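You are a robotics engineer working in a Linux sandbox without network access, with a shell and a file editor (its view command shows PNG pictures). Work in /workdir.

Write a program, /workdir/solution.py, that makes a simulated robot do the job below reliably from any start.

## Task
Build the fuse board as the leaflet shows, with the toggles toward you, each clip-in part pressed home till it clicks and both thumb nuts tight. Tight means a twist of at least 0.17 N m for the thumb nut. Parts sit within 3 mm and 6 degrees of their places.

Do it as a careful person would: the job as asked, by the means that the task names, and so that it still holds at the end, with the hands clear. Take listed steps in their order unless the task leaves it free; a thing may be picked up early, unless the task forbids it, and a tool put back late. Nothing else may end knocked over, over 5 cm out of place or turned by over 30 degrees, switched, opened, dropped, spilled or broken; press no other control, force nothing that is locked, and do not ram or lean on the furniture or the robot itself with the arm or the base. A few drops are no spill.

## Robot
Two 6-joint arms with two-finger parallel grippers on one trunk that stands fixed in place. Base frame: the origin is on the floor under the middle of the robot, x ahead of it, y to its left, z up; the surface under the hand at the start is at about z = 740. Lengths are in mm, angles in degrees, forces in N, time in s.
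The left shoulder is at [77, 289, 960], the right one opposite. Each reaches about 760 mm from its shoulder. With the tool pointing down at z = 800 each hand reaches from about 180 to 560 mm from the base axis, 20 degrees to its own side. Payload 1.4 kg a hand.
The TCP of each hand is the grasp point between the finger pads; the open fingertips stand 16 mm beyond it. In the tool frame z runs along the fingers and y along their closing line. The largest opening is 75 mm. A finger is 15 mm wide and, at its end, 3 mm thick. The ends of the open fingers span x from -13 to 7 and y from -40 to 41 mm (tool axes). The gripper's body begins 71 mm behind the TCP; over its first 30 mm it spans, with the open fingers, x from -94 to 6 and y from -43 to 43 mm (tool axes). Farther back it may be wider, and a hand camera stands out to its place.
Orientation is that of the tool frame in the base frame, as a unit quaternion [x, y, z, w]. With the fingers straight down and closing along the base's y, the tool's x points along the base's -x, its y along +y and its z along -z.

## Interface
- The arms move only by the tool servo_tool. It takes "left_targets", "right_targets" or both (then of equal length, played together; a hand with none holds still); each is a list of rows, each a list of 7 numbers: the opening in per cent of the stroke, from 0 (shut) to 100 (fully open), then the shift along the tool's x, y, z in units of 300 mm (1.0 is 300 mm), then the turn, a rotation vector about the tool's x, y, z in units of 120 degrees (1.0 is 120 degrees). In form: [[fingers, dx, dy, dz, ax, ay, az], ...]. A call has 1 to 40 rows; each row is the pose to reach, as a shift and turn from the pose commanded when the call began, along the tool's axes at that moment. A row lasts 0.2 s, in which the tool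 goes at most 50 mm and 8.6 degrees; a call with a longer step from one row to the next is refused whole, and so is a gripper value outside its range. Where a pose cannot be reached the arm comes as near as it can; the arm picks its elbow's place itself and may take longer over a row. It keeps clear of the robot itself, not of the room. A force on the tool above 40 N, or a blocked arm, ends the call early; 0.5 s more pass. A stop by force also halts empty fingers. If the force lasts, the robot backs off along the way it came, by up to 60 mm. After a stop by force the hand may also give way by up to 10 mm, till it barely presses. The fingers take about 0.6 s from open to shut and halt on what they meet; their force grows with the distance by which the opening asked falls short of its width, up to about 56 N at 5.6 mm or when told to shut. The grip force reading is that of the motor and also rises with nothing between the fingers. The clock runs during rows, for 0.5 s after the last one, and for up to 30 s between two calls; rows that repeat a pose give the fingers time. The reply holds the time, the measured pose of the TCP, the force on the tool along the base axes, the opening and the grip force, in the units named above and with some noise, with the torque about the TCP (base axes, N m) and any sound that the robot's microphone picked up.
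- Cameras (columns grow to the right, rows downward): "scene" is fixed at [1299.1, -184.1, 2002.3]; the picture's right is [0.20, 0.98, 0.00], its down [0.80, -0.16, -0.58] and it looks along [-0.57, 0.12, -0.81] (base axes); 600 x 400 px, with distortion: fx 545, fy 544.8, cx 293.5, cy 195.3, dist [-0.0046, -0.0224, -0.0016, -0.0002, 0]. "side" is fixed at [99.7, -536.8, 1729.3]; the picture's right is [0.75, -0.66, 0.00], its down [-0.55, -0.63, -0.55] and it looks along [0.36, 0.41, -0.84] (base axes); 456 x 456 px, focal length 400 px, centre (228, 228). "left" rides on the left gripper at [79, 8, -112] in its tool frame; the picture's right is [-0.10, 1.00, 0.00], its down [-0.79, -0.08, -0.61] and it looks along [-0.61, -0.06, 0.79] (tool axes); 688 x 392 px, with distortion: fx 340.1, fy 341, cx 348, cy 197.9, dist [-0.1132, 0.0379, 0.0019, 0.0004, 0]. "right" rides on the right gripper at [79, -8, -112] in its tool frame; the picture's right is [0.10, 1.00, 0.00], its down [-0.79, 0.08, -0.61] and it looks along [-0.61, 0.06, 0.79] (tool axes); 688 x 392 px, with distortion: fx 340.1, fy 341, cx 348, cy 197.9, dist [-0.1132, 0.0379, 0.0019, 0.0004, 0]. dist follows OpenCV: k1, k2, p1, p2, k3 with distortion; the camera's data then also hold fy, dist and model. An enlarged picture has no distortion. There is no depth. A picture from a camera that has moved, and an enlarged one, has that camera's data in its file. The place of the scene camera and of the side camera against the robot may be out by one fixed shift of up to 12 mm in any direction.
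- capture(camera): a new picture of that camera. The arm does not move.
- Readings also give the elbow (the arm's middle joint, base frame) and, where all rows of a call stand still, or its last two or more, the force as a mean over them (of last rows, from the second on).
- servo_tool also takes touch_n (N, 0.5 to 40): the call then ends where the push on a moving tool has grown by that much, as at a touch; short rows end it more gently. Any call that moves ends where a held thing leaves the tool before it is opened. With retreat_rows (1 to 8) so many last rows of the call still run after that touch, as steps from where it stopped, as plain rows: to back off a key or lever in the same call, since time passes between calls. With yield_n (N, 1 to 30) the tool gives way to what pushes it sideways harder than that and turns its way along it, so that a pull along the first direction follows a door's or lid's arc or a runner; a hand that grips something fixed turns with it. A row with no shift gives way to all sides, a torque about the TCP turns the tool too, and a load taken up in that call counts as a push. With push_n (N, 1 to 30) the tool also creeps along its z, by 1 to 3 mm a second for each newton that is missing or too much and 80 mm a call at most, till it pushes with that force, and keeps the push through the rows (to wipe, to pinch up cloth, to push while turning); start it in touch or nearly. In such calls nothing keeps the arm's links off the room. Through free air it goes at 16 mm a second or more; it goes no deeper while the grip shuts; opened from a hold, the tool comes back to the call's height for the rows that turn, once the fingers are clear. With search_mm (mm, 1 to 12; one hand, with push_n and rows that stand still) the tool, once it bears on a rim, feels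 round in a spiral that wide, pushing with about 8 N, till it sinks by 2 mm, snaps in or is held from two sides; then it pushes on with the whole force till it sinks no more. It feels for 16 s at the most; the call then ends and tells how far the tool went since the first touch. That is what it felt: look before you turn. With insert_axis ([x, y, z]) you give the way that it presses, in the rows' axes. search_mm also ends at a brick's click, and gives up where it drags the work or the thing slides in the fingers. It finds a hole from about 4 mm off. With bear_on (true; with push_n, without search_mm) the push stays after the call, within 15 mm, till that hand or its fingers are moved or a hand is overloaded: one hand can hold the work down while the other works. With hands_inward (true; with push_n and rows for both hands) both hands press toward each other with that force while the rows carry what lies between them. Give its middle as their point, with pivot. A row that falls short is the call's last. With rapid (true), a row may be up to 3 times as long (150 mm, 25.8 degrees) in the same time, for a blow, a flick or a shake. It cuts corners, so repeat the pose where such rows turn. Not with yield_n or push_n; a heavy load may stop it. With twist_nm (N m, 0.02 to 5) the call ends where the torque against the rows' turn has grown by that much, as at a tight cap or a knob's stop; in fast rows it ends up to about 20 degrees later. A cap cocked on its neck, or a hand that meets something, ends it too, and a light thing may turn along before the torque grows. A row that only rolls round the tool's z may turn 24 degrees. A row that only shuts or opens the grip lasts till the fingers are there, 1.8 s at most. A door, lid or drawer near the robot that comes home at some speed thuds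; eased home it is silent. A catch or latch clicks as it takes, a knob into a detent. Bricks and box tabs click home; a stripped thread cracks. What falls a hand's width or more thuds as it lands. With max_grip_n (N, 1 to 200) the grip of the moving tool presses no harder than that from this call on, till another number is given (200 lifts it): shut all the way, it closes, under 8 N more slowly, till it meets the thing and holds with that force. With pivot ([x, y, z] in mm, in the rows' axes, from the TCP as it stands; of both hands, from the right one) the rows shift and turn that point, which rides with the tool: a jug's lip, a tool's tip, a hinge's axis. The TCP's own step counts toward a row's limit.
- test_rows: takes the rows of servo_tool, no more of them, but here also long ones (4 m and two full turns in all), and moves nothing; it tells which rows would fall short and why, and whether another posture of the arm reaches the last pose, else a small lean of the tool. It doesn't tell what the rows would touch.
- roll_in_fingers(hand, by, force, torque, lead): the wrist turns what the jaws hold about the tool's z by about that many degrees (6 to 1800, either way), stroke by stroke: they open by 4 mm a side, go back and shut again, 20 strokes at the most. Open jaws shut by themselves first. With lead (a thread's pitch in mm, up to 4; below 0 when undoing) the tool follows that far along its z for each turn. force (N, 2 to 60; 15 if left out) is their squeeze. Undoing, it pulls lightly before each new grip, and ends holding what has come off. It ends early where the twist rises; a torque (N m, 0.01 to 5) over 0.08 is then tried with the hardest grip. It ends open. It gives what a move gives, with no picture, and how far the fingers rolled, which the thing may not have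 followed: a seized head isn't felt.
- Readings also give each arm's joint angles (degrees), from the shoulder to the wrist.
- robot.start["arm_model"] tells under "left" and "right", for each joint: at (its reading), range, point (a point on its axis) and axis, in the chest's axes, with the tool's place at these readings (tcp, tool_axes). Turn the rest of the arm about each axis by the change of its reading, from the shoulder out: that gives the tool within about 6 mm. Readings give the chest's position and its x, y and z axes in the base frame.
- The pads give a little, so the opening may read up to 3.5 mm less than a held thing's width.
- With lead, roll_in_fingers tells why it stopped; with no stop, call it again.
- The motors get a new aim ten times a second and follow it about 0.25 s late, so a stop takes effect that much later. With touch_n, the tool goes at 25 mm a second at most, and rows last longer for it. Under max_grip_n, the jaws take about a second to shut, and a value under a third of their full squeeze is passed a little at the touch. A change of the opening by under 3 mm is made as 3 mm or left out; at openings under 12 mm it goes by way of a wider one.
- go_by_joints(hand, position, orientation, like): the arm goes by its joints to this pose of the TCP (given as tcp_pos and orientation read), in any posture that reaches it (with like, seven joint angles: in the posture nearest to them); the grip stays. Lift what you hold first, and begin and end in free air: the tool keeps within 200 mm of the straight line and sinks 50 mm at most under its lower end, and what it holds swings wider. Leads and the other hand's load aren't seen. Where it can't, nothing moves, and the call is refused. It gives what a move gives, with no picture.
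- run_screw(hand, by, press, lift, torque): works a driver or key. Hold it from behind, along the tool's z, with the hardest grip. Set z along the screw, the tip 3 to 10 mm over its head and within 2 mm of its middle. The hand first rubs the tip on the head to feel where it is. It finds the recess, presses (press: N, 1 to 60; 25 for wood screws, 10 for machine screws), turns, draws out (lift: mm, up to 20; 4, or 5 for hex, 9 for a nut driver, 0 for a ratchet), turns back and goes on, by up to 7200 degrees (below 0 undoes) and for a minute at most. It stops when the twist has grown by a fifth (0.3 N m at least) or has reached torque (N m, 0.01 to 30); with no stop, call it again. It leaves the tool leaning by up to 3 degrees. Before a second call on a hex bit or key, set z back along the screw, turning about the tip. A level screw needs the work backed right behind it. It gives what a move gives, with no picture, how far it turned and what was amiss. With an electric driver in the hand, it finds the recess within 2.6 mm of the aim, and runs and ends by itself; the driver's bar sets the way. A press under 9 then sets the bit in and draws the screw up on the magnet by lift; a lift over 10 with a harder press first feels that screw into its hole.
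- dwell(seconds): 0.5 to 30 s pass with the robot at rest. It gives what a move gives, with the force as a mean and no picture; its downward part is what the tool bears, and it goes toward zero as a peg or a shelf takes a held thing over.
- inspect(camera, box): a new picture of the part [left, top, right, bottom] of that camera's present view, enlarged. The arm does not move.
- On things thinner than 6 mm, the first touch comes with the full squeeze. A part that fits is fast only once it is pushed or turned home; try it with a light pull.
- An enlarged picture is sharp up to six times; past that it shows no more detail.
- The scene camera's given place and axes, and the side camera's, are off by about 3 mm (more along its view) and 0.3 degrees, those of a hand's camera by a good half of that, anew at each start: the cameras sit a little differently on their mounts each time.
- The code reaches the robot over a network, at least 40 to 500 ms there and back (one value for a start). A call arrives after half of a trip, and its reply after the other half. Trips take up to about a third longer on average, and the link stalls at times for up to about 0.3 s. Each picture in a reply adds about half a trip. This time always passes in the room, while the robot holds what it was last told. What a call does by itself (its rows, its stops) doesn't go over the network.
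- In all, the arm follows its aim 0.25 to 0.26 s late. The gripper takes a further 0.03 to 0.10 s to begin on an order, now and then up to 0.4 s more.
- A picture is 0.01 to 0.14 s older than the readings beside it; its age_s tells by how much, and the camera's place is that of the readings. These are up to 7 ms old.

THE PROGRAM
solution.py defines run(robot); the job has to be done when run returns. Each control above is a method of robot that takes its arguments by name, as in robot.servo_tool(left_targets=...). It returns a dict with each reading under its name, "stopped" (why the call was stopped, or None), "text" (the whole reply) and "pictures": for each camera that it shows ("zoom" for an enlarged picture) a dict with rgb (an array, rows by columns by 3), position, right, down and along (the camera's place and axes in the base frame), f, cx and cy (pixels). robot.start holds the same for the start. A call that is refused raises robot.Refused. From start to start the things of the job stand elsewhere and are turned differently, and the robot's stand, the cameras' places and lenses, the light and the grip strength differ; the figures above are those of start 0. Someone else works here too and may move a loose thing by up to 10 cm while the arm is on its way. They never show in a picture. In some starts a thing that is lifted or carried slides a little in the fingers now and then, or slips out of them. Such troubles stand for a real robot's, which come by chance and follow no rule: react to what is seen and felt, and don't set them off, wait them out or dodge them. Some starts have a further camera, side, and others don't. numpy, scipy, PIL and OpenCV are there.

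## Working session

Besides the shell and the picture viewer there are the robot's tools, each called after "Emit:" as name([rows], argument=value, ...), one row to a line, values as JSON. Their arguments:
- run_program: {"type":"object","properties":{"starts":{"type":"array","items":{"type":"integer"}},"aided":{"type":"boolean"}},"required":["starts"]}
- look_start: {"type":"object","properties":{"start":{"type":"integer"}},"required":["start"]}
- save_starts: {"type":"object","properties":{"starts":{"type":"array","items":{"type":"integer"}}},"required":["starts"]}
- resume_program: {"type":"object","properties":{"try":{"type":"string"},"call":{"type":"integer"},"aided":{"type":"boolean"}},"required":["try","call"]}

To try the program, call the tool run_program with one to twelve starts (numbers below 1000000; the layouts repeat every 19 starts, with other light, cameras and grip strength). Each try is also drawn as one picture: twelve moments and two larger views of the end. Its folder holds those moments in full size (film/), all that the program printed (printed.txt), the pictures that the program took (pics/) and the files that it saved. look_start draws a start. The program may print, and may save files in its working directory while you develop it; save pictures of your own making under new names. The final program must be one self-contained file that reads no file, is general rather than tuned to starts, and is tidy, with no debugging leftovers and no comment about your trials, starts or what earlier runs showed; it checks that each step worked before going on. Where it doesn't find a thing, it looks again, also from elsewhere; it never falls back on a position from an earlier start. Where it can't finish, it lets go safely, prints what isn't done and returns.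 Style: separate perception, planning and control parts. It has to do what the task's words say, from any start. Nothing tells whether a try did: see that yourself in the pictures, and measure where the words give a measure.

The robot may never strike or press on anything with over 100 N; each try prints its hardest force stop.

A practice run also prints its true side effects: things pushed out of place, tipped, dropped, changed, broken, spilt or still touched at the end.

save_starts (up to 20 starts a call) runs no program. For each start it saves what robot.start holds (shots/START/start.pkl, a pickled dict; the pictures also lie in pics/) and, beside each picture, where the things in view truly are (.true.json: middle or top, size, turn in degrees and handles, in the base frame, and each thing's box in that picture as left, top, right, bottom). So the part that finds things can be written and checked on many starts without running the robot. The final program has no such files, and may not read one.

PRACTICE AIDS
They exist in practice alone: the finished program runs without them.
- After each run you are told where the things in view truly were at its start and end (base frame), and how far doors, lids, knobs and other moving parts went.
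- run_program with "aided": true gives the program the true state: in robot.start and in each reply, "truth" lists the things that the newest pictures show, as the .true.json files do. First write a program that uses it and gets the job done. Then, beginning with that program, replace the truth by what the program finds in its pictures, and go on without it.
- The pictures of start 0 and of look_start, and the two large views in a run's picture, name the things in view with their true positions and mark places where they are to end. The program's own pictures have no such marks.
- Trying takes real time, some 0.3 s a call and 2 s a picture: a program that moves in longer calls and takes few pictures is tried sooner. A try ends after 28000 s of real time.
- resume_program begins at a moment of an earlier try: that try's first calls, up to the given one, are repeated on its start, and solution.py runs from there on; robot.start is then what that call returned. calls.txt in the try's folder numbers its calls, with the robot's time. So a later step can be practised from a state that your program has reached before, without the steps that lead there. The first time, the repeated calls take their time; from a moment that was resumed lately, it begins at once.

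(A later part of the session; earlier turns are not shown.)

```bash
cd /workdir; cat src/10_geometry.py src/20_models.py
```

```text
import functools
import itertools
from dataclasses import dataclass, field

import cv2
import numpy as np
from scipy.spatial.transform import Rotation


class Trouble(Exception):
    """A step did not go as planned."""


class Lost(Trouble):
    """A part is not where it was thought to be."""


# ======================================================================================
# Geometry. Lengths are in mm, angles in degrees, poses are 4 x 4 matrices.
# ======================================================================================

X, Y, Z = np.eye(3)


def turn_about(axis, angle):
    """Rotation about the axis with this index; an array of angles gives an array of rotations."""
    angle = np.radians(angle)
    i, j = (axis + 1) % 3, (axis + 2) % 3
    result = np.zeros(np.shape(angle) + (3, 3))
    result[..., axis, axis] = 1
    result[..., i, i] = result[..., j, j] = np.cos(angle)
    result[..., j, i], result[..., i, j] = np.sin(angle), -np.sin(angle)
    return result


rot_x, rot_y, rot_z = (functools.partial(turn_about, axis) for axis in range(3))


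def rotation(vector):
    return cv2.Rodrigues(np.radians(np.asarray(vector, float)))[0]


def rotation_vector(matrix):
    return Rotation.from_matrix(matrix).as_rotvec(degrees=True)


def pose(turn=np.eye(3), place=(0, 0, 0)):
    result = np.zeros(np.broadcast_shapes(np.shape(turn)[:-2], np.shape(place)[:-1]) + (4, 4))
    result[..., :3, :3], result[..., :3, 3], result[..., 3, 3] = turn, place, 1
    return result


def shift(*offset):
    return pose(place=np.ravel(offset))


def inverse(frame):
    back = np.swapaxes(frame[..., :3, :3], -1, -2)
    return pose(back, -(back @ frame[..., :3, 3:])[..., 0])


def apply(frame, points):
    turned = np.asarray(points, float) @ np.swapaxes(frame[..., :3, :3], -1, -2)
    return turned + (frame[:3, 3] if frame.ndim == 2 else frame[..., None, :3, 3])


def twist(step):
    """The small pose given by three shifts and a rotation vector."""
    return pose(rotation(step[3:]), step[:3])


def untwist(frame):
    return np.concatenate([frame[..., :3, 3], rotation_vector(frame[..., :3, :3])], -1)


def blend(first, second, share):
    return first @ twist(untwist(inverse(first) @ second) * share)


def norm(vectors):
    return np.linalg.norm(vectors, axis=-1)


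def unit(vectors):
    return vectors / np.maximum(norm(vectors), 1e-9)[..., None]


def heading(vector):
    return np.degrees(np.arctan2(vector[1], vector[0]))


def angle_between(first, second):
    return np.degrees(np.arccos(np.clip(unit(first) @ unit(second), -1, 1)))


class Solid:
    """A convex body between two parallel outlines with equally many corners."""

    def __init__(self, paint, bottom, top):
        count = len(bottom)
        self.paint = paint
        self.corners = np.vstack([bottom, top]).astype(float)
        self.centre = self.corners.mean(0)
        ring, after = np.arange(count), (np.arange(count) + 1) % count
        a, b, c = (self.corners[np.r_[i]] for i in ((ring, 0, count), (after, 1, count + 1), (ring + count, 2, count + 2)))
        normals = unit(np.cross(b - a, c - a))
        normals *= np.sign(np.sum(normals * (a - self.centre), 1))[:, None]
        self.planes = np.c_[normals, -np.sum(normals * a, 1)]
        self.ends = np.c_[np.r_[ring, ring + count, after], np.r_[after, after + count, after + count]]
        self.sides = normals[np.c_[np.r_[ring, ring, ring], np.r_[0 * ring + count, 0 * ring + count + 1, after]]]

    def moved(self, frame):
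        return Solid(self.paint, *np.split(apply(frame, self.corners), 2))

    def skin(self, spacing):
        """Points spread over the surface."""
        def between(first, second):
            return np.linspace(first, second, int(np.ceil(norm(second - first).max() / spacing)) + 1)

        rings = np.stack(np.split(self.corners, 2), 1)
        bottom, top = np.vstack([between(a, b)[:-1] for a, b in zip(rings, np.roll(rings, -1, 0))]).swapaxes(0, 1)
        sheets = between(bottom, top), between(bottom, bottom.mean(0)), between(top, top.mean(0))
        points = np.vstack([sheet.reshape(-1, 3) for sheet in sheets])
        return points[np.unique(np.round(points / spacing / .7), axis=0, return_index=True)[1]]


def prism(paint, outline, axis, low, high):
    """An outline in the other two axes, drawn out along one axis."""
    return Solid(paint, *(np.insert(np.array(outline, float), axis, end, axis=1) for end in (low, high)))


def box(paint, x, y, z):
    """A box; each extent is a pair of limits or half of a centred length."""
    (x0, x1), (y0, y1), (z0, z1) = ((-e, e) if np.isscalar(e) else e for e in (x, y, z))
    return prism(paint, [(x0, y0), (x1, y0), (x1, y1), (x0, y1)], 2, z0, z1)


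def disc(paint, x, y, radius, z, facets=20, top_radius=None):
    angles = np.arange(facets) * 2 * np.pi / facets
    return Solid(paint, *(np.c_[x + r * np.cos(angles), y + r * np.sin(angles), np.full(facets, height)]
                          for r, height in zip((radius, top_radius or radius), z)))


def collar(paint, x, y, profile, facets=14):
    """The solids made by sweeping a profile of radii and heights round an upright axis."""
    rims = [[(x + r * np.cos(a), y + r * np.sin(a), z) for r, z in profile] for a in np.linspace(0, 2 * np.pi, facets + 1)]
    return [Solid(paint, first, second) for first, second in zip(rims, rims[1:])]


def walls(paint, x, y, half_x, half_y, thickness, z):
    """The four walls of a rectangular frame."""
    return [wall for s in (-1, 1) for wall in (
        box(paint, (x - half_x, x + half_x), (y + s * half_y, y + s * (half_y - thickness)), z),
        box(paint, (x + s * half_x, x + s * (half_x - thickness)), (y - half_y, y + half_y), z))]


class Shape:
    """A rigid thing made of painted convex solids."""

    def __init__(self, solids):
        self.solids = solids
        self.paints = np.array([s.paint for s in solids])
        self.centres = np.array([s.centre for s in solids])
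        self.radii = np.array([norm(s.corners - s.centre).max() for s in solids])
        self.planes = np.tile([0, 0, 0, -1e6], (len(solids), max(len(s.planes) for s in solids), 1))
        for index, solid in enumerate(solids):
            self.planes[index, :len(solid.planes)] = solid.planes
        self.corners = np.vstack([s.corners for s in solids])
        starts = np.cumsum([0] + [len(s.corners) for s in solids])
        self.ends = np.vstack([s.ends + start for s, start in zip(solids, starts)])
        self.sides = np.vstack([s.sides for s in solids])
        self.low, self.high = self.corners.min(0), self.corners.max(0)
        self.middle = (self.low + self.high) / 2
        self.radius = norm(self.corners - self.middle).max()

    def skin(self, spacing):
        return np.vstack([solid.skin(spacing) for solid in self.solids])

    def gaps(self, points, limit):
        """How far points lie outside, up to a limit; below zero inside."""
        result = np.full(len(points), float(limit))
        near = np.nonzero(np.all((points > self.low - limit) & (points < self.high + limit), 1))[0]
        close = np.c_[points[near], np.ones(len(near))].T
        result[near] = functools.reduce(np.minimum, ((solid.planes @ close).max(0) for solid in self.solids), limit)
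        return result

    def trace(self, eye, rays):
        """Distance, paint and surface normal where unit rays from the eye first hit."""
        distance, paint, normal = np.full(len(rays), np.inf), np.zeros(len(rays), int), np.zeros((len(rays), 3))
        offsets = self.centres - eye
        ray, solid = np.nonzero(norm(offsets) ** 2 - (rays @ offsets.T) ** 2 < self.radii ** 2)
        slope = np.einsum('nkc,nc->nk', self.planes[solid, :, :3], rays[ray]) + 1e-12
        reach = -(self.planes @ np.r_[eye, 1])[solid] / slope
        entries = np.where(slope < 0, reach, -np.inf)
        entry, face = entries.max(1), entries.argmax(1)
        hits = np.nonzero((entry < np.where(slope > 0, reach, np.inf).min(1)) & (entry > 0))[0]
        hits = hits[np.argsort(-entry[hits])]
        distance[ray[hits]], paint[ray[hits]] = entry[hits], self.paints[solid[hits]]
        normal[ray[hits]] = self.planes[solid[hits], face[hits], :3]
        return distance, paint, normal


# ======================================================================================
# Models: the robot's arms and hands
# ======================================================================================

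TABLE = 740
SIDES = {'left': 1, 'right': -1}
JOINT_LIMITS = np.array([[-148, 173], [-88, 118], [24, 175], [-88, 88], [2, 178], [-118, 118]], float)
JOINT_AXES = (2, 1, 1, 1, 0, 2)
JOINT_STIFFNESS = np.array([80, 80, 80, 10, 10, 10]) * 1000 * np.pi / 180       # N mm per degree
LINKS = ((20, 0, 0), (0, 0, 264), (-60, 0, 245), (0, 0, 74), (0, 0, 35.3), (44, 0, 131))
STROKE = 75
FINGERTIP = 16
FINGER_SECTIONS = ((16, -6.5, 3), (0, -20, 5.5), (-20, -37, 10), (-40, -57, 18), (-54, -94, 24), (-62, -94, 25))
CAMERA_MOUNTS = {side: pose(rot_z(-174.4 * side) @ rot_y(37.71) @ rot_z(-90), (79, 7.85 * side, -111.93)) for side in (1, -1)}

(WOOD, WHITE, DARK, STEEL, BRASS, SLATE, GREY, CLEAR, RED, BLUE, GREEN, ORANGE, PURPLE, YELLOW) = range(14)
# Each paint's red, green and blue, and how much its brightness, saturation and hue vary.
PALETTE, PAINT_SPREADS = np.split(np.array([
    (1.1, .92, .7, .22, .07, .035), (1.46, 1.4, 1.3, .22, .07, .035), (.26, .26, .26, .27, .08, .05),
    (.81, .83, .8, .25, .07, .045), (.89, .64, .26, .3, .17, .06), (.67, .68, .68, .13, .05, .035),
    (1.06, 1.03, 1, .15, .05, .035), (1.02, .98, .92, .1, .05, .035), (1.09, .33, .3, .3, .32, .1),
    (.36, .6, 1.04, .22, .22, .08), (.44, .9, .53, .22, .26, .09), (1.63, .76, .33, .22, .3, .11),
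    (.75, .51, .96, .2, .18, .08), (1.79, 1.37, .35, .22, .42, .07)], np.float32), 2, 1)


def joint_signs(side):
    return np.array([-side, 1, 1, 1, -side, -side])


def arm_frames(side, joints):
    """The frames of the six joints and of the tool, for one posture or an array of them."""
    angles = (np.asarray(joints) - [0, 0, 0, 0, 90, 0]) * joint_signs(side)
    frames = [pose(rot_z(angles[..., 0]), (60, 300 * side, 960))]
    for index in range(1, 6):
        frames.append(frames[-1] @ pose(turn_about(JOINT_AXES[index], angles[..., index]), LINKS[index - 1]))
    return np.stack(frames + [frames[-1] @ shift(LINKS[5])], -3)


def tool_pose(side, joints):
    return arm_frames(side, joints)[..., 6, :, :]


def solve_joints(side, tools):
    """The elbow-up postures for tool poses; not a number where they are too far away."""
    turn = tools[..., :3, :3]
    wrist = tools[..., :3, 3] - turn @ np.add(LINKS[4], LINKS[5]) - [60, 300 * side, 960]
    azimuth = np.degrees(np.arctan2(wrist[..., 1], wrist[..., 0]))
    local = rot_z(-azimuth) @ turn
    swing = np.degrees(np.arcsin(np.clip(-local[..., 1, 2], -1, 1)))
    pitch = np.arctan2(local[..., 0, 2], local[..., 2, 2]) % (2 * np.pi)
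    roll = np.degrees(np.arctan2(local[..., 1, 0], local[..., 1, 1]))
    out = norm(wrist[..., :2]) - LINKS[0][0] - LINKS[3][2] * np.sin(pitch)
    up = wrist[..., 2] - LINKS[3][2] * np.cos(pitch)
    upper, lower = norm(LINKS[1]), norm(LINKS[2])
    cosine = (out ** 2 + up ** 2 - upper ** 2 - lower ** 2) / (2 * upper * lower)
    bend = np.arccos(np.where(np.abs(cosine) <= 1, cosine, np.nan))
    shoulder = np.degrees(np.arctan2(out, up) - np.arctan2(lower * np.sin(bend), upper + lower * np.cos(bend)))
    elbow = np.degrees(bend + np.arctan2(-LINKS[2][0], LINKS[2][2]))
    return np.stack([-side * azimuth, shoulder, elbow, np.degrees(pitch) - shoulder - elbow,
                     90 - side * swing, -side * roll], -1)


def jacobian(side, joints, point):
    """Shift of a point that rides with the tool, and the tool's turn, per degree of each joint."""
    frames = arm_frames(side, joints)[:6]
    axes = frames[range(6), :3, JOINT_AXES] * joint_signs(side)[:, None]
    return np.c_[np.radians(np.cross(axes, point - frames[:, :3, 3])), axes].T


def pointing_down(yaw=0, lean=0, swing=0):
    """A tool orientation whose camera looks toward the yaw, with the fingers leaning that way and sideways."""
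    return rot_z(yaw) @ rot_y(180 - np.asarray(lean)) @ rot_x(swing)


def finger_solids(side, opening, grow=0):
    rings = [[(x, side * (opening / 2 + y), z + grow) for x, y in (
        (back - grow, -grow), (6 + grow, -grow), (6 + grow, thickness + grow), (back - grow, thickness + grow))]
        for z, back, thickness in FINGER_SECTIONS]
    return [Solid(DARK, first, second) for first, second in zip(rings, rings[1:])]


PALM = [box(DARK, (-94, 8), 46, (-92, -62)), disc(DARK, -44, 0, 31, (-190, -92), 8),
        box(DARK, (-20, 76), 20, (-128, -116))]
CAMERA_BODY = box(DARK, (70, 98), 21, (-133, -104))


@functools.cache
def hand_shape(opening):
    return Shape(finger_solids(1, opening) + finger_solids(-1, opening) + PALM + [CAMERA_BODY])


@functools.cache
def hand_in_view(opening):
    """What of its own hand a camera sees, slightly enlarged."""
    return Shape(finger_solids(1, opening, 1) + finger_solids(-1, opening, 1) + [box(DARK, (-94, 14), 62, (-92, -58))])


def hand_skin():
    """Points on the shut hand, the side to which each opens, and the extra room that each needs."""
    finger = np.vstack([s.skin(spacing) for s, spacing in zip(finger_solids(1, 0), (4.5, 8, 14, 22, 28))])
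    body = Shape(PALM + [CAMERA_BODY]).skin(28)
    points = np.vstack([finger, finger * [1, -1, 1], body])
    sides = np.repeat([1, -1, 0], [len(finger), len(finger), len(body)])
    return points, sides, np.clip(-points[:, 2] * .08, 0, 7)


HAND_POINTS, HAND_SIDES, HAND_ROOM = hand_skin()


def hand_points(tools, openings):
    local = HAND_POINTS + np.multiply.outer(np.multiply.outer(openings, HAND_SIDES / 2), Y)
    return apply(tools, local)


LINK_SHAPES = [(index, Shape([solid])) for index, solid in (
    (0, box(DARK, (-50, 70), 50, (-70, 55))), (1, box(DARK, 40, 42, (50, 300))),
    (2, box(DARK, (-95, 30), 40, (-30, 100))), (2, box(DARK, (-95, -25), 38, (100, 275))),
    (3, box(DARK, 38, 45, (-35, 45))), (3, box(DARK, (-100, 38), 34, (42, 106))))]
LINK_POINTS = [(index, shape.skin(40)) for index, shape in LINK_SHAPES[1:]]
TRUNK = Shape([box(DARK, (-200, 172), 455, (700, 890)), box(DARK, (-100, 60), 50, (890, 1700))])


# ======================================================================================
# Models: the board and its parts. The board's x runs to the robot's right and its y away
# from the robot; a part's origin is the middle of its underside as it sits on the board.
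# ======================================================================================

STUDS = ((-112, -64), (112, 64))
GROMMET_HOLES = ((-60, 68), (0, 68), (60, 68))
SOCKETS = {BLUE: (-46, -72), GREEN: (50, -72)}
PLATE, RAIL_SEAT, HOOD_TOP, STUD_TOP = 17, 18.55, 67, 76.5


def board_shape():
    solids = [box(WOOD, 152, 108, (0, 12)), box(WHITE, 135, 94.8, (12, PLATE)), box(STEEL, 108.3, 17.5, (22.25, 24.55))]
    solids += walls(WHITE, 0, 0, 131, 91, 2, (PLATE, 22.7))
    solids += [box(WHITE, (s * 101.3, s * 108.8), 16, (PLATE, 30.5)) for s in (-1, 1)]
    solids += [disc(STEEL, s * 143.1, t * 99.1, 4.5, (12, 12.6), 12) for s in (-1, 1) for t in (-1, 1)]
    for paint, place in SOCKETS.items():
        solids += walls(paint, *place, 43.55, 10.5, 2.8, (PLATE, 20.75))
    for place in STUDS:
        solids += [disc(WHITE, *place, 8.1, (PLATE, 62.3)), disc(WHITE, *place, 8.1, (62.3, 63.7), top_radius=6.8),
                   disc(STEEL, *place, 2.9, (62.3, STUD_TOP), 12)]
    for place in GROMMET_HOLES:
        solids += collar(WHITE, *place, [(10.7, PLATE), (14.9, PLATE), (14.9, 22.75), (11.9, 22.75), (10.7, 20.8)])
        solids += [disc(DARK, *place, 11, (PLATE, PLATE + .1))]
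    return Shape(solids)


BOARD = board_shape()
BOARD_HULL = Shape([box(WOOD, 152, 108, (0, 12)), box(WHITE, 135, 95, (12, 21)), box(STEEL, 108, 17.5, (20, 24.5)),
                    box(WHITE, 75, (53, 83), (20, 22.8)), *walls(WHITE, 0, 0, 131, 91, 2, (20, 22.7))]
                   + [box(WHITE, (s * 101.3, s * 108.8), 16, (20, 30.5)) for s in (-1, 1)]
                   + [disc(WHITE, *place, 8.7, (20, STUD_TOP), 8) for place in STUDS])


def rail_feet(paint, half_width, half_length, taper):
    def outline(side, half, inner, z):
        return [(-half, side * inner, z), (half, side * inner, z), (half, side * half_length, z), (-half, side * half_length, z)]

    levels = ((half_width - taper, 20.2, 0), (half_width - .6 * taper, 17.8, 2.4), (half_width, 17.8, 6))
    return [Solid(paint, outline(side, *low), outline(side, *high)) for side in (-1, 1) for low, high in zip(levels, levels[1:])]


@dataclass(frozen=True)
class Faces:
    """Two parallel faces to grip: their centre, the way across, their distance and their half sizes."""
    centre: tuple
    across: np.ndarray
    width: float
    along: np.ndarray
    half: tuple


@dataclass(eq=False)
class Kind:
    """A sort of part: its telling paint, how it looks, what room it takes, how it can lie and where it can be held."""
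    name: str
    key: int
    shape: Shape
    hull: Shape
    faces: list
    rests: list
    twins: tuple = (0,)
    squeeze: float = 200

    def __post_init__(self):
        self.twins = pose(rot_z(self.twins))
        self.skin = self.hull.skin(max(6, self.hull.radius / 8))
        self.key_points = np.vstack([solid.skin(max(2, self.hull.radius / 20)) for solid in self.shape.solids if solid.paint == self.key])
        self.round = len(self.twins) > 2
        self.rests = [self.resting(turn) for turn in self.rests]

    def resting(self, turn):
        """The pose with this turn whose lowest point is at zero, with its middle over the origin."""
        middle = turn @ self.shape.middle
        return pose(turn, (-middle[0], -middle[1], -(self.shape.corners @ turn[2]).min()))


UPRIGHT = np.eye(3)
ON_FLANK = [rot_y(90), rot_y(-90)]
ALL_ROUND = range(0, 360, 15)


def module(name, paint, poles):
    half = 8.9 * poles
    body = [box(WHITE, half, 42, (6, 43.7)), box(WHITE, half, 22.5, (43.7, 65.5))]
    solids = body + rail_feet(WHITE, half, 42, 1.5) + [
        box(paint, half - 1, (-20.5, -.8), (65.5, 65.7)),
        prism(paint, [(-17, 65.5), (-6.2, 65.5), (-14, 72.8), (-17.9, 71.3)], 0, 3 - half, half - 3)]
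    for side, x in itertools.product((-1, 1), (0,) if poles == 1 else (-9, 9)):
        solids += [disc(DARK, x, side * 33, 3.6, (43.7, 43.8), 14), disc(STEEL, x, side * 33, 2.7, (43.7, 43.9), 14),
                   box(DARK, (x - 4, x + 4), (side * 42, side * 42.1), (17.6, 27.9))]
    hull = [box(WHITE, half, (s * 17.8, s * 42), (0, 6)) for s in (-1, 1)] + body
    hull += [box(paint, half - 3, (-18, -6), (65.5, 73))]
    faces = [Faces((0, 0, 54.6), Y, 45, X, (half, 10.9)), Faces((0, 0, 48), X, 2 * half, Y, (22.5, 17.5)),
             Faces((0, 0, 25), X, 2 * half, Y, (42, 18.5))]
    faces += [Faces((0, s * 32, 21.85), Z, 43.7, X, (half - 1, 9.5)) for s in (-1, 1)]
    return Kind(name, paint, Shape(solids), Shape(hull), faces, [UPRIGHT, *ON_FLANK])


def end_stop():
    body = box(SLATE, 4.9, 24, (6, 36))
    hull = [body] + [box(SLATE, 4.9, (s * 17.8, s * 24), (0, 6)) for s in (-1, 1)]
    faces = [Faces((0, 0, 19), Y, 48, Z, (17, 4.9)), Faces((0, 0, 21), X, 9.8, Y, (24, 15)), Faces((0, 0, 21), Z, 30, Y, (16, 4.9))]
    return Kind('end stop', SLATE, Shape([body] + rail_feet(SLATE, 4.9, 24, .3)), Shape(hull), faces, [UPRIGHT, ON_FLANK[0]], (0, 180))


def terminal_bar(name, paint):
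    hull = [box(paint, 40, 7, (0, 16)), box(BRASS, 34.7, 4.45, (16, 23.3))]
    holes = [box(DARK, (k * 9.4 - 1.9, k * 9.4 + 1.9), 4.55, (17.5, 21.4)) for k in range(-3, 4)]
    screws = [disc(STEEL, k * 9.4, 0, 2.5, (23.3, 24), 8) for k in range(-3, 4)]
    faces = [Faces((0, 0, 8), Y, 14, X, (40, 8)), Faces((0, 0, 11.8), Z, 23.6, X, (34.7, 5))]
    return Kind(name, paint, Shape(hull + holes + screws), Shape(hull), faces, [UPRIGHT, rot_x(90)], (0, 180))


def round_faces(radius, low, high):
    return [Faces((0, 0, (low + high) / 2), Y, 2 * radius, X, (3, (high - low) / 2))]


def grommet():
    solids = [disc(DARK, 0, 0, r, z) for r, z in ((10, (0, 6)), (14, (6, 15.8)), (10.2, (15.8, 19)), (7, (19, 22)), (4, (22, 25)))]
    hull = [disc(DARK, 0, 0, r, z, 12) for r, z in ((10, (0, 6)), (14, (6, 16)), (9, (16, 25)))]
    return Kind('grommet', DARK, Shape(solids), Shape(hull), round_faces(14, 6, 16), [UPRIGHT], ALL_ROUND, 25)


def thumb_nut():
    solids = [disc(BRASS, 0, 0, 12.1, (0, 12)), disc(DARK, 0, 0, 3.25, (-.1, 12.1), 12)]
    return Kind('thumb nut', BRASS, Shape(solids), Shape([disc(BRASS, 0, 0, 12, (0, 12), 12)]), round_faces(12, 0, 12), [UPRIGHT], ALL_ROUND)


def hood():
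    top = (47.5, 50)
    handles = [box(GREY, 49.5, (s * 56.7, s * 69.4), (50, 64)) for s in (-1, 1)]
    solids = walls(WHITE, 0, 0, 135, 95, 2.5, (0, 50)) + handles + [disc(DARK, *place, 3.8, (50, 50.1), 14) for place in STUDS]
    solids += [plate for s in (-1, 1) for plate in (box(WHITE, 135, (s * 23, s * 95), top), box(WHITE, (s * 90.5, s * 135), 95, top))]
    faces = [Faces((0, s * 63.05, 57), Y, 12.7, X, (49.5, 7)) for s in (-1, 1)]
    return Kind('hood', GREY, Shape(solids), Shape([box(WHITE, 135, 95, (0, 50))] + handles), faces, [UPRIGHT], (0, 180))


def clear_cover():
    shape = Shape([box(CLEAR, 92.5, 25.7, (0, 28.5))])
    return Kind('clear cover', CLEAR, shape, shape, [Faces((0, 0, 14), Y, 51.4, X, (92, 14))], [UPRIGHT], (0, 180), 20)


def leaflet():
    """The leaflet on its stand; the origin is the middle of its lower edge."""
    shape = Shape([box(WHITE, 210, (0, 4), (0, 299)).moved(pose(rot_x(-25))), box(WHITE, 210, (0, 180), (0, 3))])
    hull = Shape([prism(WHITE, [(-6, 0), (122, 278), (135, 278), (186, 0)], 0, -216, 216)])
    return Kind('leaflet', WHITE, shape, hull, [], [UPRIGHT])


LEAFLET = leaflet()
BLUE_BAR, GREEN_BAR = terminal_bar('blue terminal bar', BLUE), terminal_bar('green terminal bar', GREEN)
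RED_SWITCH, BLUE_SWITCH = module('red main switch', RED, 2), module('blue safety switch', BLUE, 2)
GREEN_BREAKER, ORANGE_BREAKER, BLACK_BREAKER, PURPLE_BREAKER, YELLOW_BREAKER = (
    module(f'{name} breaker', paint, 1) for name, paint in
    (('green', GREEN), ('orange', ORANGE), ('black', DARK), ('purple', PURPLE), ('yellow', YELLOW)))
END_STOP, GROMMET, NUT, HOOD, COVER = end_stop(), grommet(), thumb_nut(), hood(), clear_cover()

# The leaflet's steps in their order: each part and its seat on the board.
RAIL_ROW = ((END_STOP, -95), (RED_SWITCH, -72), (BLUE_SWITCH, -36), (GREEN_BREAKER, -9), (ORANGE_BREAKER, 9),
            (BLACK_BREAKER, 27), (BLACK_BREAKER, 45), (PURPLE_BREAKER, 63), (YELLOW_BREAKER, 81), (END_STOP, 95))
ASSEMBLY = ([(BLUE_BAR, shift(*SOCKETS[BLUE], PLATE)), (GREEN_BAR, shift(*SOCKETS[GREEN], PLATE))]
            + [(GROMMET, shift(*place, PLATE)) for place in GROMMET_HOLES]
            + [(kind, shift(x, 0, RAIL_SEAT)) for kind, x in RAIL_ROW]
            + [(HOOD, shift(0, 0, PLATE))] + [(NUT, shift(*place, HOOD_TOP)) for place in STUDS]
            + [(COVER, shift(0, 0, HOOD_TOP))])
```

```bash
cd /workdir; cat src/30_vision.py src/40_calibration.py
```

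```text
# ======================================================================================
# Perception: pictures, and fitting a shape's edges to them
# ======================================================================================

EDGE_CONTRAST = .1


def opponent(rgb):
    """Brightness and two colour differences."""
    return rgb @ np.array([[1 / 3, 1.2, -.6], [1 / 3, -1.2, -.6], [1 / 3, 0, 1.2]], np.float32)


class View:
    """A picture without distortion, with the pose of its camera and whatever blocks its sight."""

    def __init__(self, picture):
        rgb, self.f = picture['rgb'], picture['f']
        self.centre = np.array([picture['cx'], picture['cy']]) - .5
        self.valid = np.ones(rgb.shape[:2], np.uint8)
        self.size = np.array(rgb.shape[1::-1])
        self.margin = self.size // 24 * ('dist' in picture)
        if 'dist' in picture:
            lens = np.array([[self.f, 0, self.centre[0]], [0, picture.get('fy', self.f), self.centre[1]], [0, 0, 1]])
            self.centre = self.centre + self.margin
            ideal = np.array([[self.f, 0, self.centre[0]], [0, self.f, self.centre[1]], [0, 0, 1]])
            size = (self.size + 2 * self.margin).tolist()
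            maps = cv2.initUndistortRectifyMap(lens, np.asarray(picture['dist']), None, ideal, size, cv2.CV_32FC1)
            rgb = cv2.remap(rgb, *maps, cv2.INTER_CUBIC, borderMode=cv2.BORDER_REPLICATE)
            self.valid = cv2.remap(self.valid, *maps, cv2.INTER_NEAREST)
        self.valid = cv2.erode(self.valid, np.ones((5, 5), np.uint8), borderValue=0)
        axes = np.c_[picture['right'], picture['down'], picture['along']]
        self.raw, self.frame = rgb, pose(Rotation.from_matrix(axes).as_matrix(), picture['position'])
        self.camera, self.balance = None, np.full(3, .01)
        self.blockers = []
        self.slopes = {}

    def project(self, points):
        local = apply(inverse(self.frame), points)
        return local[..., :2] / np.maximum(local[..., 2:], 1) * self.f + self.centre

    def rays(self, pixels):
        flat = (np.asarray(pixels) - self.centre) / self.f
        return unit(np.concatenate([flat, np.ones_like(flat[..., :1])], -1) @ self.frame[:3, :3].T)

    def on_plane(self, pixels, height):
        rays = self.rays(pixels)
        return self.frame[:3, 3] + rays * (height - self.frame[2, 3]) / np.minimum(rays[..., 2:], -1e-3)

    def box_round(self, points, closest=4):
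        """The box of the picture that shows these points, enlarged so many times at most."""
        pixels = self.project(points) - self.margin
        middle, size = (pixels.max(0) + pixels.min(0)) / 2, np.ptp(pixels, axis=0)
        half = self.size / 2 * np.clip(np.max(size / self.size), 1 / closest, 1)
        middle = np.clip(middle, half, self.size - half)
        return [round(edge) for edge in (*(middle - half), *(middle + half))]

    def covers(self, pixels):
        return self.lookup(self.valid, pixels, cv2.INTER_NEAREST) > 0

    def colours(self, points):
        pixels = self.project(points)
        return self.lookup(self.raw, pixels[self.covers(pixels)])

    @staticmethod
    def lookup(image, pixels, method=cv2.INTER_LINEAR):
        pixels = np.asarray(pixels, np.float32)
        count = pixels.size // 2
        grid = np.resize(pixels, (count // 512 + 1, 512, 2))
        values = cv2.remap(image, grid, None, method).reshape(-1, *image.shape[2:])
        return values[:count].reshape(pixels.shape[:-1] + image.shape[2:])

    def gradients(self, blur):
        if blur not in self.slopes:
            smooth = cv2.GaussianBlur(opponent((self.raw * self.balance).astype(np.float32)), (0, 0), blur)
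            self.slopes[blur] = [cv2.Scharr(smooth, -1, *order, scale=np.hypot(blur, 1) * 2.5 / 32) for order in ((1, 0), (0, 1))]
        return self.slopes[blur]

    def trace(self, things, pixels):
        """Distance, paint, normal and index of the nearest of some placed shapes along each pixel's ray."""
        rays = self.rays(pixels)
        best = [np.full(len(rays), np.inf), np.zeros(len(rays), int), np.zeros((len(rays), 3)), np.full(len(rays), -1)]
        for index, (shape, frame) in enumerate(things):
            eye, local = apply(inverse(frame), self.frame[:3, 3]), rays @ frame[:3, :3]
            offset = shape.middle - eye
            near = np.nonzero(offset @ offset - (local @ offset) ** 2 < shape.radius ** 2)[0]
            if len(near):
                distance, paint, normal = shape.trace(eye, local[near])
                nearer = distance < best[0][near]
                for store, values in zip(best, (distance, paint, normal, np.full(len(near), index))):
                    store[near[nearer]] = values[nearer]
        return best


class Outline:
    """Points on the edges of a placed shape that a view shows, and the contrast expected there."""

    def __init__(self, view, shape, frame, others=(), count=400, backdrop=WOOD):
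        eye = apply(inverse(frame), view.frame[:3, 3])
        tails, heads = shape.corners[shape.ends[:, 0]], shape.corners[shape.ends[:, 1]]
        facing = np.einsum('nkc,nc->nk', shape.sides, eye - tails) > 0
        sharp = np.sum(shape.sides[:, 0] * shape.sides[:, 1], 1) < .88
        spans = view.project(apply(frame, heads)) - view.project(apply(frame, tails))
        lengths = np.minimum(norm(spans), 900) * ((facing.any(1) & sharp) | (facing[:, 0] != facing[:, 1]))
        total = np.cumsum(lengths)
        marks = np.arange(.5, total[-1], max(2, total[-1] / count / 2))
        edge = np.searchsorted(total, marks)
        share = 1 - (total[edge] - marks) / lengths[edge]
        points = tails[edge] + share[:, None] * (heads - tails)[edge]
        pixels = view.project(apply(frame, points))
        normals = unit(spans[edge]) @ [[0, 1], [-1, 0]]
        things = [(shape, frame), *others, *view.blockers]
        seen = view.trace(things, np.vstack([pixels, pixels - 1.2 * normals, pixels + 1.2 * normals]))
        distance, paint, face, owner = (np.split(values, 3) for values in seen)
        depth = norm(points - eye)
        paints = [np.where(owner[k] < 0, backdrop, paint[k]) for k in (1, 2)]
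        step = np.abs(np.minimum(distance[1], 1e4) - np.minimum(distance[2], 1e4)) > 4 + 12 * depth / view.f
        crease = (np.sum(face[1] * face[2], 1) < .88) | step
        hidden = distance[0] < depth - .3
        for k in (1, 2):
            hidden |= (owner[k] > 0) & (distance[k] < depth - 6)
        keep = ~hidden & view.covers(pixels) & ((paints[0] != paints[1]) | crease)
        self.view, self.edge, self.share = view, edge[keep], share[keep]
        self.points, self.pixels, self.normals = points[keep], pixels[keep], normals[keep]
        self.contrast = opponent(PALETTE[paints[1][keep]] - PALETTE[paints[0][keep]])
        self.weights = np.where(norm(self.contrast) > 0, 1, .5)

    def motion(self, frame, pivot):
        """How far each point moves across its edge, in pixels, per unit of a twist in the pivot's frame."""
        local = apply(inverse(self.view.frame) @ frame, self.points)
        across = np.c_[self.normals, -np.sum(self.normals * local[:, :2], 1) / local[:, 2]] * self.view.f / local[:, 2:]
        across = across @ (inverse(self.view.frame) @ pivot)[:3, :3]
        return np.c_[across, np.radians(np.cross(apply(inverse(pivot) @ frame, self.points), across))]

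    def responses(self, reach, blur):
        """How well the picture shows each edge at offsets from -reach to reach steps of one blur."""
        offsets = np.arange(-reach, reach + 1) * blur
        pixels = self.pixels[:, None] + offsets[:, None] * self.normals[:, None]
        gx, gy = (self.view.lookup(image, pixels) for image in self.view.gradients(blur))
        nx, ny = self.normals[:, 0, None, None], self.normals[:, 1, None, None]
        across, along = gx * nx + gy * ny, norm(gy * nx - gx * ny)
        size = norm(across)
        agreement = np.einsum('nkc,nc->nk', across, unit(self.contrast)) / (size + 1e-6)
        agreement[norm(self.contrast) == 0] = 1
        return size * np.clip(1 - (along / (size + 1e-6)) ** 2, 0, 1) * np.clip(.5 + agreement, 0, 1)

    def candidates(self, reach, blur):
        """Offsets in pixels and strengths of the picture's edges near each point."""
        response = self.responses(reach + 1, blur)
        before, here, after = response[:, :-2], response[:, 1:-1], response[:, 2:]
        peak = (here > before) & (here >= after)
        fraction = np.where(peak, (before - after) / np.minimum(2 * (before + after - 2 * here), -1e-9), 0)
        return (np.arange(-reach, reach + 1) + fraction) * blur, peak * here ** 2 / (here ** 2 + EDGE_CONTRAST ** 2)


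@dataclass
class Fit:
    """A fitted pose, the share of its edges that the picture shows, and how firmly they hold it."""
    frame: np.ndarray
    score: float
    information: np.ndarray
    points: int


def search_step(outlines, motion, spread, blur):
    """The twist, within a spread, that best lays some outlines on their pictures' edges."""
    reach = 14
    response = np.vstack([outline.responses(reach, blur) for outline in outlines]) ** 2
    response *= np.concatenate([outline.weights for outline in outlines])[:, None] / (response + (1.5 * EDGE_CONTRAST) ** 2)
    random = np.random.default_rng(0)
    steps = random.normal(size=(3000, 6)) * spread
    for shrink in .35 * .7 ** np.arange(5):
        columns = np.clip(np.round(steps @ motion.T / blur).astype(int) + reach, 0, 2 * reach)
        best = steps[np.argsort(-response[np.arange(len(motion)), columns].sum(1))[:30]]
        steps = np.vstack([best, np.repeat(best, 25, 0) + random.normal(size=(750, 6)) * spread * shrink])
    return best[0]


def fit_pose(views, shape, frame, spread, others=(), pivot=None, count=400, backdrop=WOOD):
    """Lay a shape on some pictures. The spread is the doubt about each shift and turn in the pivot's axes."""
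    pivot = shift(apply(frame, shape.middle)) if pivot is None else pivot
    spread, step = np.array(spread, float), np.zeros(6)

    def traced():
        placed = pivot @ twist(step) @ inverse(pivot) @ frame
        outlines = [Outline(view, shape, placed, others, count, backdrop) for view in views]
        return outlines, np.vstack([np.zeros((0, 6))] + [outline.motion(placed, pivot @ shift(step[:3])) for outline in outlines])

    for doubt in (spread, .3 * spread, .1 * spread):
        outlines, motion = traced()
        pixels = np.sqrt(np.mean((motion * doubt) ** 2) * 6) if len(motion) > 12 else 0
        if pixels < 2.5:
            break
        step += search_step(outlines, motion, doubt, int(np.clip(pixels / 4.5 + 1, 2, 8)))
    for blur, reach in ((2, 4), (1, 5), (1, 3)):
        if len(motion) <= 12:
            return Fit(frame, 0, np.zeros((6, 6)), 0)
        offsets, strengths = map(np.vstack, zip(*(outline.candidates(reach, blur) for outline in outlines)))
        trust = np.concatenate([outline.weights for outline in outlines])
        change = np.zeros(6)
        for width in np.geomspace(reach * blur / 2.5, blur * .8, 8):
            misses = offsets - (motion @ change)[:, None]
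            votes = strengths * np.exp(-.5 * (misses / width) ** 2)
            support = votes.sum(1)
            weights = trust * support / (support + .15) * .3 / width ** 2
            information = (motion.T * weights) @ motion
            pull = motion.T @ (weights * (votes * misses).sum(1) / (support + 1e-9)) - (step + change) / spread ** 2
            change += np.linalg.solve(information + np.diag(spread ** -2), pull)
        step += change
        score, points = np.average(support, weights=trust), len(motion)
        if reach > 3:
            outlines, motion = traced()
    return Fit(pivot @ twist(step) @ inverse(pivot) @ frame, score, information, points)


# ======================================================================================
# Perception: where the arms and their cameras truly are
# ======================================================================================

GEAR_PLAY = np.array([.18, .06, .02, .02, .15, .07])


class ArmModel:
    """An arm as it truly is: with joint offsets, gear play, and errors in its camera's mount and its own."""

    SPREAD = np.r_[1, 1, 1, 2.5, 1.5, 2.8, [.06] * 6, 1.3, 1.3, 1.8, .15, .15, .15, 1.3, 1.3, 1.3, .25, .25, .03]

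    def __init__(self, side, errors):
        self.side, self.offsets, self.play = side, errors[:6], GEAR_PLAY + errors[6:12]
        self.mount = CAMERA_MOUNTS[side] @ twist(errors[12:18])
        self.limits = JOINT_LIMITS + self.offsets[:, None]
        # The readings are nearly right with the hand pointing down straight ahead of its shoulder.
        ahead = pose(pointing_down(), (400, 300 * side, 970))
        reached = tool_pose(side, solve_joints(side, ahead) + self.offsets)[:3, 3]
        self.base = shift(ahead[:3, 3]) @ twist(errors[18:] + [0, 0, 0, 0, -.3, 0]) @ shift(-reached)

    def joints(self, motors, slack):
        return motors + self.offsets - self.play * slack

    def frames(self, joints):
        return self.base @ arm_frames(self.side, joints)

    def tool(self, joints):
        return self.frames(joints)[..., 6, :, :]

    def solve(self, tools):
        return solve_joints(self.side, inverse(self.base) @ tools)

    def margins(self, joints):
        """How far each joint is from its nearer limit; below zero where there is no posture."""
        return np.nan_to_num(np.minimum(joints - self.limits[:, 0], self.limits[:, 1] - joints), nan=-90)

    def body(self, joints, opening):
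        """The placed shapes that make up the arm."""
        frames = self.frames(joints)
        return [(shape, frames[index]) for index, shape in LINK_SHAPES] + [(hand_shape(round(opening)), frames[6])]


class Calibration:
    """The models of both arms and the board's pose that best explain the hands' views of the board."""

    SPREAD = np.r_[ArmModel.SPREAD, ArmModel.SPREAD, 8, 8, .3, .15, .15, .5]
    SIGHTING_SPREAD = np.array([.4, .4, .45, .15, .12, .08])

    def __init__(self, board):
        self.restart(board)

    def restart(self, board):
        self.first_board = board
        self.values = np.zeros(len(self.SPREAD))
        self.sightings = []
        self.models, self.board = self.unpack(self.values)

    def unpack(self, values):
        models = {side: ArmModel(side, errors) for side, errors in zip((1, -1), np.split(values[:-6], 2))}
        return models, self.first_board @ twist(values[-6:])

    def add(self, side, motors, slack, camera, fit):
        doubt = np.diag(self.SIGHTING_SPREAD ** 2) + 4 * np.linalg.inv(fit.information + 1e-4 * np.eye(6))
        self.sightings.append((side, motors, slack, inverse(camera) @ fit.frame, np.linalg.inv(np.linalg.cholesky(doubt))))
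        for _ in range(3):
            misses = self.misses(self.values)
            weights = np.repeat(1 / (1 + np.sum(misses ** 2, 1) / 30), 6) if len(self.sightings) > 6 else 1
            slopes = np.array([(self.misses(self.values + nudge) - misses).ravel() for nudge in np.diag(self.SPREAD * .01)]) * 100
            pull = (slopes * weights) @ misses.ravel() + self.values / self.SPREAD
            self.values -= np.linalg.solve((slopes * weights) @ slopes.T + np.eye(len(pull)), pull) * self.SPREAD
        self.models, self.board = self.unpack(self.values)

    def misses(self, values):
        (models, board), result = self.unpack(values), []
        for side in {sighting[0] for sighting in self.sightings}:
            _, motors, slack, seen, scale = map(np.array, zip(*(s for s in self.sightings if s[0] == side)))
            model = models[side]
            miss = untwist(inverse(board) @ model.tool(model.joints(motors, slack)) @ model.mount @ seen)
            result.append((scale @ miss[..., None])[..., 0])
        return np.vstack(result)
```

```bash
cd /workdir; cat src/50_survey.py
```

```text
# ======================================================================================
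# Perception: finding things by their colours in many pictures at once
# ======================================================================================

LEVELS = 60
UNSEEN = LEVELS ** 3
LEAST_MATCH = .3


def colour_features(rgb):
    """Brightness, redness and blueness of balanced colours."""
    logs = np.log(rgb + .06)
    return np.stack([logs.mean(-1), logs[..., 0] - logs[..., 1], logs[..., 2] - logs[..., 1]], -1)


def colour_codes(rgb):
    return np.minimum(np.sqrt(rgb) * 36, LEVELS - 1).astype(np.int32) @ np.array([LEVELS ** 2, LEVELS, 1], np.int32)


@functools.cache
def agreements():
    """For each paint and each quantised colour, how well they agree compared with the best paint."""
    colours = colour_features(((np.indices((LEVELS,) * 3).reshape(3, -1).T + .5) / 36) ** 2)
    likelihoods = []
    for mean, spread in zip(colour_features(PALETTE), PAINT_SPREADS):
        axes = rot_x(heading(mean[1:] + (.05, -.08)))
        likelihoods.append((1 + norm((colours - mean) @ axes / spread) ** 2 / 6) ** -4.5 / spread.prod() ** .5)
    likelihoods = np.array(likelihoods) * np.where(np.isin(range(len(PALETTE)), (WOOD, WHITE)), 2.5, 1)[:, None]
    return np.c_[np.sqrt(likelihoods / likelihoods.max(0)), np.zeros(len(PALETTE))].astype(np.float32)


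def wood_balance(colours):
    """The gains that give the table top, which most of these colours come from, its usual colour."""
    warmth = (colours[:, 0] + 1.) / (colours[:, 2] + 1.)
    return PALETTE[WOOD] / (np.median(colours[warmth >= np.median(warmth)], 0) + 1)


class Swatch:
    """A view's quantised colours, without the places that known things cover."""

    def __init__(self, view, known=()):
        self.view, self.codes = view, colour_codes(cv2.GaussianBlur(view.raw, (0, 0), .7) * view.balance.astype(np.float32))
        self.codes[view.valid == 0] = UNSEEN
        self.hide([*view.blockers, *known])

    def hide(self, things):
        for shape, frame in things:
            for solid in shape.solids:
                corners = apply(frame, solid.corners)
                if apply(inverse(self.view.frame), corners)[:, 2].min() > 15:
                    outline = cv2.convexHull(np.round(self.view.project(corners)).astype(np.int32))
                    cv2.fillConvexPoly(self.codes, outline, UNSEEN)

    def at(self, points):
        pixels = np.clip(self.view.project(points) + .5, 0, np.array(self.codes.shape[::-1]) - 1).astype(int)
        return self.codes[pixels[..., 1], pixels[..., 0]]


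SIGHTS = rot_z(np.arange(16) * 22.5) @ rot_y(np.arange(5)[:, None] * 15 + 7.5) @ Z


class Template:
    """Painted points on a kind of part as it lies and in the air round it, and from where each can be seen."""

    def __init__(self, kind, rest):
        self.kind, self.rest = kind, rest
        random, shape = np.random.default_rng(0), Shape([solid.moved(rest) for solid in kind.shape.solids])
        eyes = shape.middle + 1500 * SIGHTS.reshape(-1, 3)
        hits = []
        for eye in eyes[::5]:
            rays = unit(random.uniform(shape.low, shape.high, (600, 3)) - eye)
            distance, paint, normal = shape.trace(eye, rays)
            hit = np.isfinite(distance)
            hits.append(np.c_[eye + distance[hit, None] * rays[hit], normal[hit], paint[hit]])
        hits = random.permutation(np.vstack(hits))
        paints = [paint for paint in np.unique(hits[:, 6]).astype(int) if paint == kind.key or np.mean(hits[:, 6] == paint) > .06]
        self.marks = [self.mark(shape, hits[hits[:, 6] == paint], paint) for paint in paints]
        groups = [hits[hits[:, 6] == paint][:24 if paint == kind.key and len(paints) > 1 else 48] for paint in paints]
        points, normals, _ = np.split(np.vstack(groups), (3, 6), 1)
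        facing = [(shape.trace(eye, unit(points - eye))[0] > norm(points - eye) - .5) * np.sum(normals * unit(eye - points), 1) for eye in eyes]
        air, gap = random.uniform(shape.low - [15, 15, 0], shape.high + [15, 15, 0], (4000, 3)), 4 + shape.radius / 30
        air = air[np.abs(shape.gaps(air, 30) - gap - 1) < 1][:80]
        lines = air + np.multiply.outer(np.linspace(-1.5, 1.5, 31) * shape.radius, SIGHTS.reshape(-1, 1, 3))
        clear = shape.gaps(lines.reshape(-1, 3), gap).reshape(lines.shape[:3]).min(0) > gap - 1
        self.points, self.weights = np.vstack([points, air]), np.c_[np.maximum(facing, 0), clear].reshape(*SIGHTS.shape[:2], -1)
        sizes = [len(group) for group in groups + [air]]
        self.paints, self.groups = np.repeat(paints + [WOOD], sizes), np.repeat(np.eye(len(sizes)), sizes, 0)
        self.unseen_shares = np.array([.5 if np.mean(hits[:, 6] == paint) < .3 else .2 for paint in paints] + [.5])

    @staticmethod
    def mark(shape, hits, paint):
        """The middle and the size of the largest patch of a paint."""
        patches = [hits[Shape([solid]).gaps(hits[:, :3], 9) < 8, :3] for solid in shape.solids if solid.paint == paint]
        patch = max(patches, key=len)
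        return paint, np.median(patch, 0), max(4, np.sqrt(patch[:, :2].std(0).prod()))

    def shares(self, swatches, frames):
        """For some poses on the table, how much of each paint agrees with the pictures and how much is seen."""
        points = apply(frames, self.points)
        agreed, seen = np.zeros((2, *points.shape[:2]))
        for swatch in swatches:
            near = np.nonzero(swatch.view.covers(swatch.view.project(frames[:, :3, 3])) | (self.kind.shape.radius > 80))[0]
            codes = swatch.at(points[near])
            x, y, z = unit(apply(inverse(frames[near]), swatch.view.frame[None, :3, 3])[:, 0]).T
            steep, round_about = np.degrees(np.arccos(z)) // 15, np.round(heading((x, y)) / 22.5) % 16
            weights = self.weights[np.minimum(steep, 4).astype(int), round_about.astype(int)] * (codes != UNSEEN)
            agreed[near] += weights * agreements()[self.paints, codes]
            seen[near] += weights
        return agreed @ self.groups, seen @ self.groups

    def scores(self, swatches, places):
        """How well each place (x, y and yaw) suits the pictures, from zero to one."""
        agreed, seen = self.shares(swatches, table_poses(places.reshape(-1, 3)))
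        return np.exp(np.log((agreed + 4 * self.unseen_shares) / (seen + 4)).mean(1)).reshape(places.shape[:-1])

    def seeds(self, swatches, area, known):
        """Places, at all yaws, that put a patch of paint where the pictures show most of it."""
        yaws = np.arange(0, 360, 15) if len(self.kind.twins) < 3 else np.zeros(1)
        places = []
        for paint, middle, size in self.marks:
            grid = np.stack(np.meshgrid(*(np.arange(*limits, size / 1.5) for limits in area), TABLE + middle[2], indexing='ij'), -1)[:, :, 0]
            codes = np.array([swatch.at(grid) for swatch in swatches])
            share = agreements()[paint, codes].sum(0) / ((codes != UNSEEN).sum(0) + .5 + len(swatches) / 20)
            share = cv2.GaussianBlur(share, (0, 0), 1.2)
            peaks = share == cv2.dilate(share, np.ones((5, 5)))
            peaks[peaks] = gaps(grid[peaks] * [1, 1, 0] + (TABLE + 8) * Z, known, 1) > 0
            spots = grid[peaks][np.argsort(-share[peaks])[:12], :2]
            places.append(np.dstack([spots[:, None] - (rot_z(yaws) @ middle)[:, :2], np.tile(yaws, (len(spots), 1))]))
        return np.vstack(places)

    def search(self, swatches, area, known):
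        """The best poses for the part in an area, with their scores."""
        places = self.seeds(swatches, area, known)
        scores = self.scores(swatches, places)
        best = np.argsort(-scores.max(1))[:6, None]
        places = places[best, np.argsort(-scores, 1)[best[:, 0], :3]].reshape(-1, 3)
        random = np.random.default_rng(0)
        spread = np.array([3 + self.kind.shape.radius / 8] * 2 + [10])
        for shrink in .75 ** np.arange(7):
            trials = places[:, None] + random.normal(size=(len(places), 24, 3)) * spread * shrink * (np.arange(24) > 0)[:, None]
            scores = self.scores(swatches, trials)
            kept = np.argsort(-scores.max(1))[:max(6, len(places) - 4)]
            places, scores = trials[kept, scores[kept].argmax(1)], scores[kept].max(1)
        return list(zip(scores, table_poses(places) @ self.rest))


def table_poses(places):
    return pose(rot_z(places[:, 2]), np.c_[places[:, :2], np.full(len(places), TABLE)])


@functools.cache
def templates_of(kind):
    return [Template(kind, rest) for rest in kind.rests]


def distance_between(kind, first, second):
    """How far a part's corners go from one pose to another, or to one that looks the same."""
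    return norm(apply(first @ kind.twins, kind.hull.corners) - apply(second, kind.hull.corners)).max(1).min()


def flat_spread(doubt, turn):
    return doubt, doubt, .1, .1, .1, turn


def key_share(view, kind, frame, others):
    """How much of a part's telling paint shows where it should; a half where none of it can be seen."""
    pixels = view.project(apply(frame, kind.key_points))
    _, paint, _, owner = view.trace([(kind.shape, frame), *others, *view.blockers], pixels)
    pixels = np.unique(np.round(pixels[(paint == kind.key) & (owner == 0) & view.covers(pixels)] / 2).astype(int) * 2, axis=0)
    return (agreements()[kind.key, colour_codes(view.lookup(view.raw, pixels) * view.balance)].sum() + 4) / (len(pixels) + 8)


def find_board(view):
    """The best fit of the board anywhere in front of the robot."""
    fits = [fit_pose([view], BOARD, pose(rot_z(-90), (x, y, TABLE)), flat_spread(18, 4), count=200)
            for x in range(440, 570, 40) for y in range(-180, 181, 45)]
    best = max(fits, key=lambda fit: fit.score)
    return fit_pose([view], BOARD, best.frame, (4, 4, 4, .5, .5, 1))


def find_leaflet(views, board):
    """The leaflet stands behind the board and faces the robot."""
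    fits = [fit_pose(views, LEAFLET.shape, board @ shift(x, y, 0), flat_spread(22, 5), count=50)
            for x in range(-150, 151, 50) for y in (180, 225, 270)]
    return max(fits, key=lambda fit: fit.score).frame


class Survey:
    """Pictures of the table, in which parts are looked for one after the other."""

    def __init__(self, views, known):
        self.known = list(known)
        self.swatches = [Swatch(view, known) for view in views]

    def best_views(self, shape, frame, count):
        points = apply(frame, shape.corners[::len(shape.corners) // 16 + 1])
        sizes = [np.mean(swatch.at(points) != UNSEEN) ** 3 * swatch.view.f / norm(swatch.view.frame[:3, 3] - frame[:3, 3])
                 for swatch in self.swatches]
        return [self.swatches[index].view for index in np.argsort(sizes)[::-1][:count] if sizes[index] > .2 * max(sizes)]

    def find(self, kind, area):
        """The score and pose of the best match for a kind of part in an area."""
        matches = []
        for score, frame in sorted((match for template in templates_of(kind) for match in template.search(self.swatches, area, self.known)),
                                   key=lambda match: -match[0]):
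            middle = apply(frame, kind.shape.middle)[:2]
            differs = all(distance_between(kind, frame, other) > 9 for _, other, _ in matches)
            if differs and np.all((middle > area[:, 0]) & (middle < area[:, 1])) and self.has_room(kind, frame):
                if not matches or (score > .7 * matches[0][0] and len(matches) < 4):
                    doubt = flat_spread(3 + kind.shape.radius / 15, 6)
                    fit = fit_pose(self.best_views(kind.shape, frame, 4), kind.shape, frame, doubt, self.known, count=100)
                    matches.append((score, frame, fit))
        scored = [(score * np.sqrt(fit.score), fit.frame) for score, _, fit in matches if self.has_room(kind, fit.frame)]
        return max(scored, key=lambda match: match[0], default=(0, None))

    def has_room(self, kind, frame):
        room = gaps(apply(frame, np.vstack([kind.hull.middle, kind.skin])), self.known, 1)
        return room[0] > 0 and room.min() > -5

    def accept(self, kind, frame):
        self.known.append((kind.hull, frame))
        for swatch in self.swatches:
            swatch.hide([(kind.hull, frame)])

    def find_all(self, kinds, area):
        """Find one part for each entry of a list of kinds, the large ones first."""
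        found = []
        for _, alike in itertools.groupby(sorted(kinds, key=lambda kind: -kind.shape.radius), lambda kind: kind.shape.radius):
            alike, matches = list(alike), {}
            while alike:
                for kind in set(alike) - set(matches):
                    matches[kind] = self.find(kind, area)
                kind = max(matches, key=lambda kind: matches[kind][0])
                score, frame = matches.pop(kind)
                alike.remove(kind)
                if score > LEAST_MATCH:
                    found.append((kind, frame, score))
                    self.accept(kind, frame)
                    matches = {kind: match for kind, match in matches.items() if match[0] > .55 and self.has_room(kind, match[1])}
        return found
```

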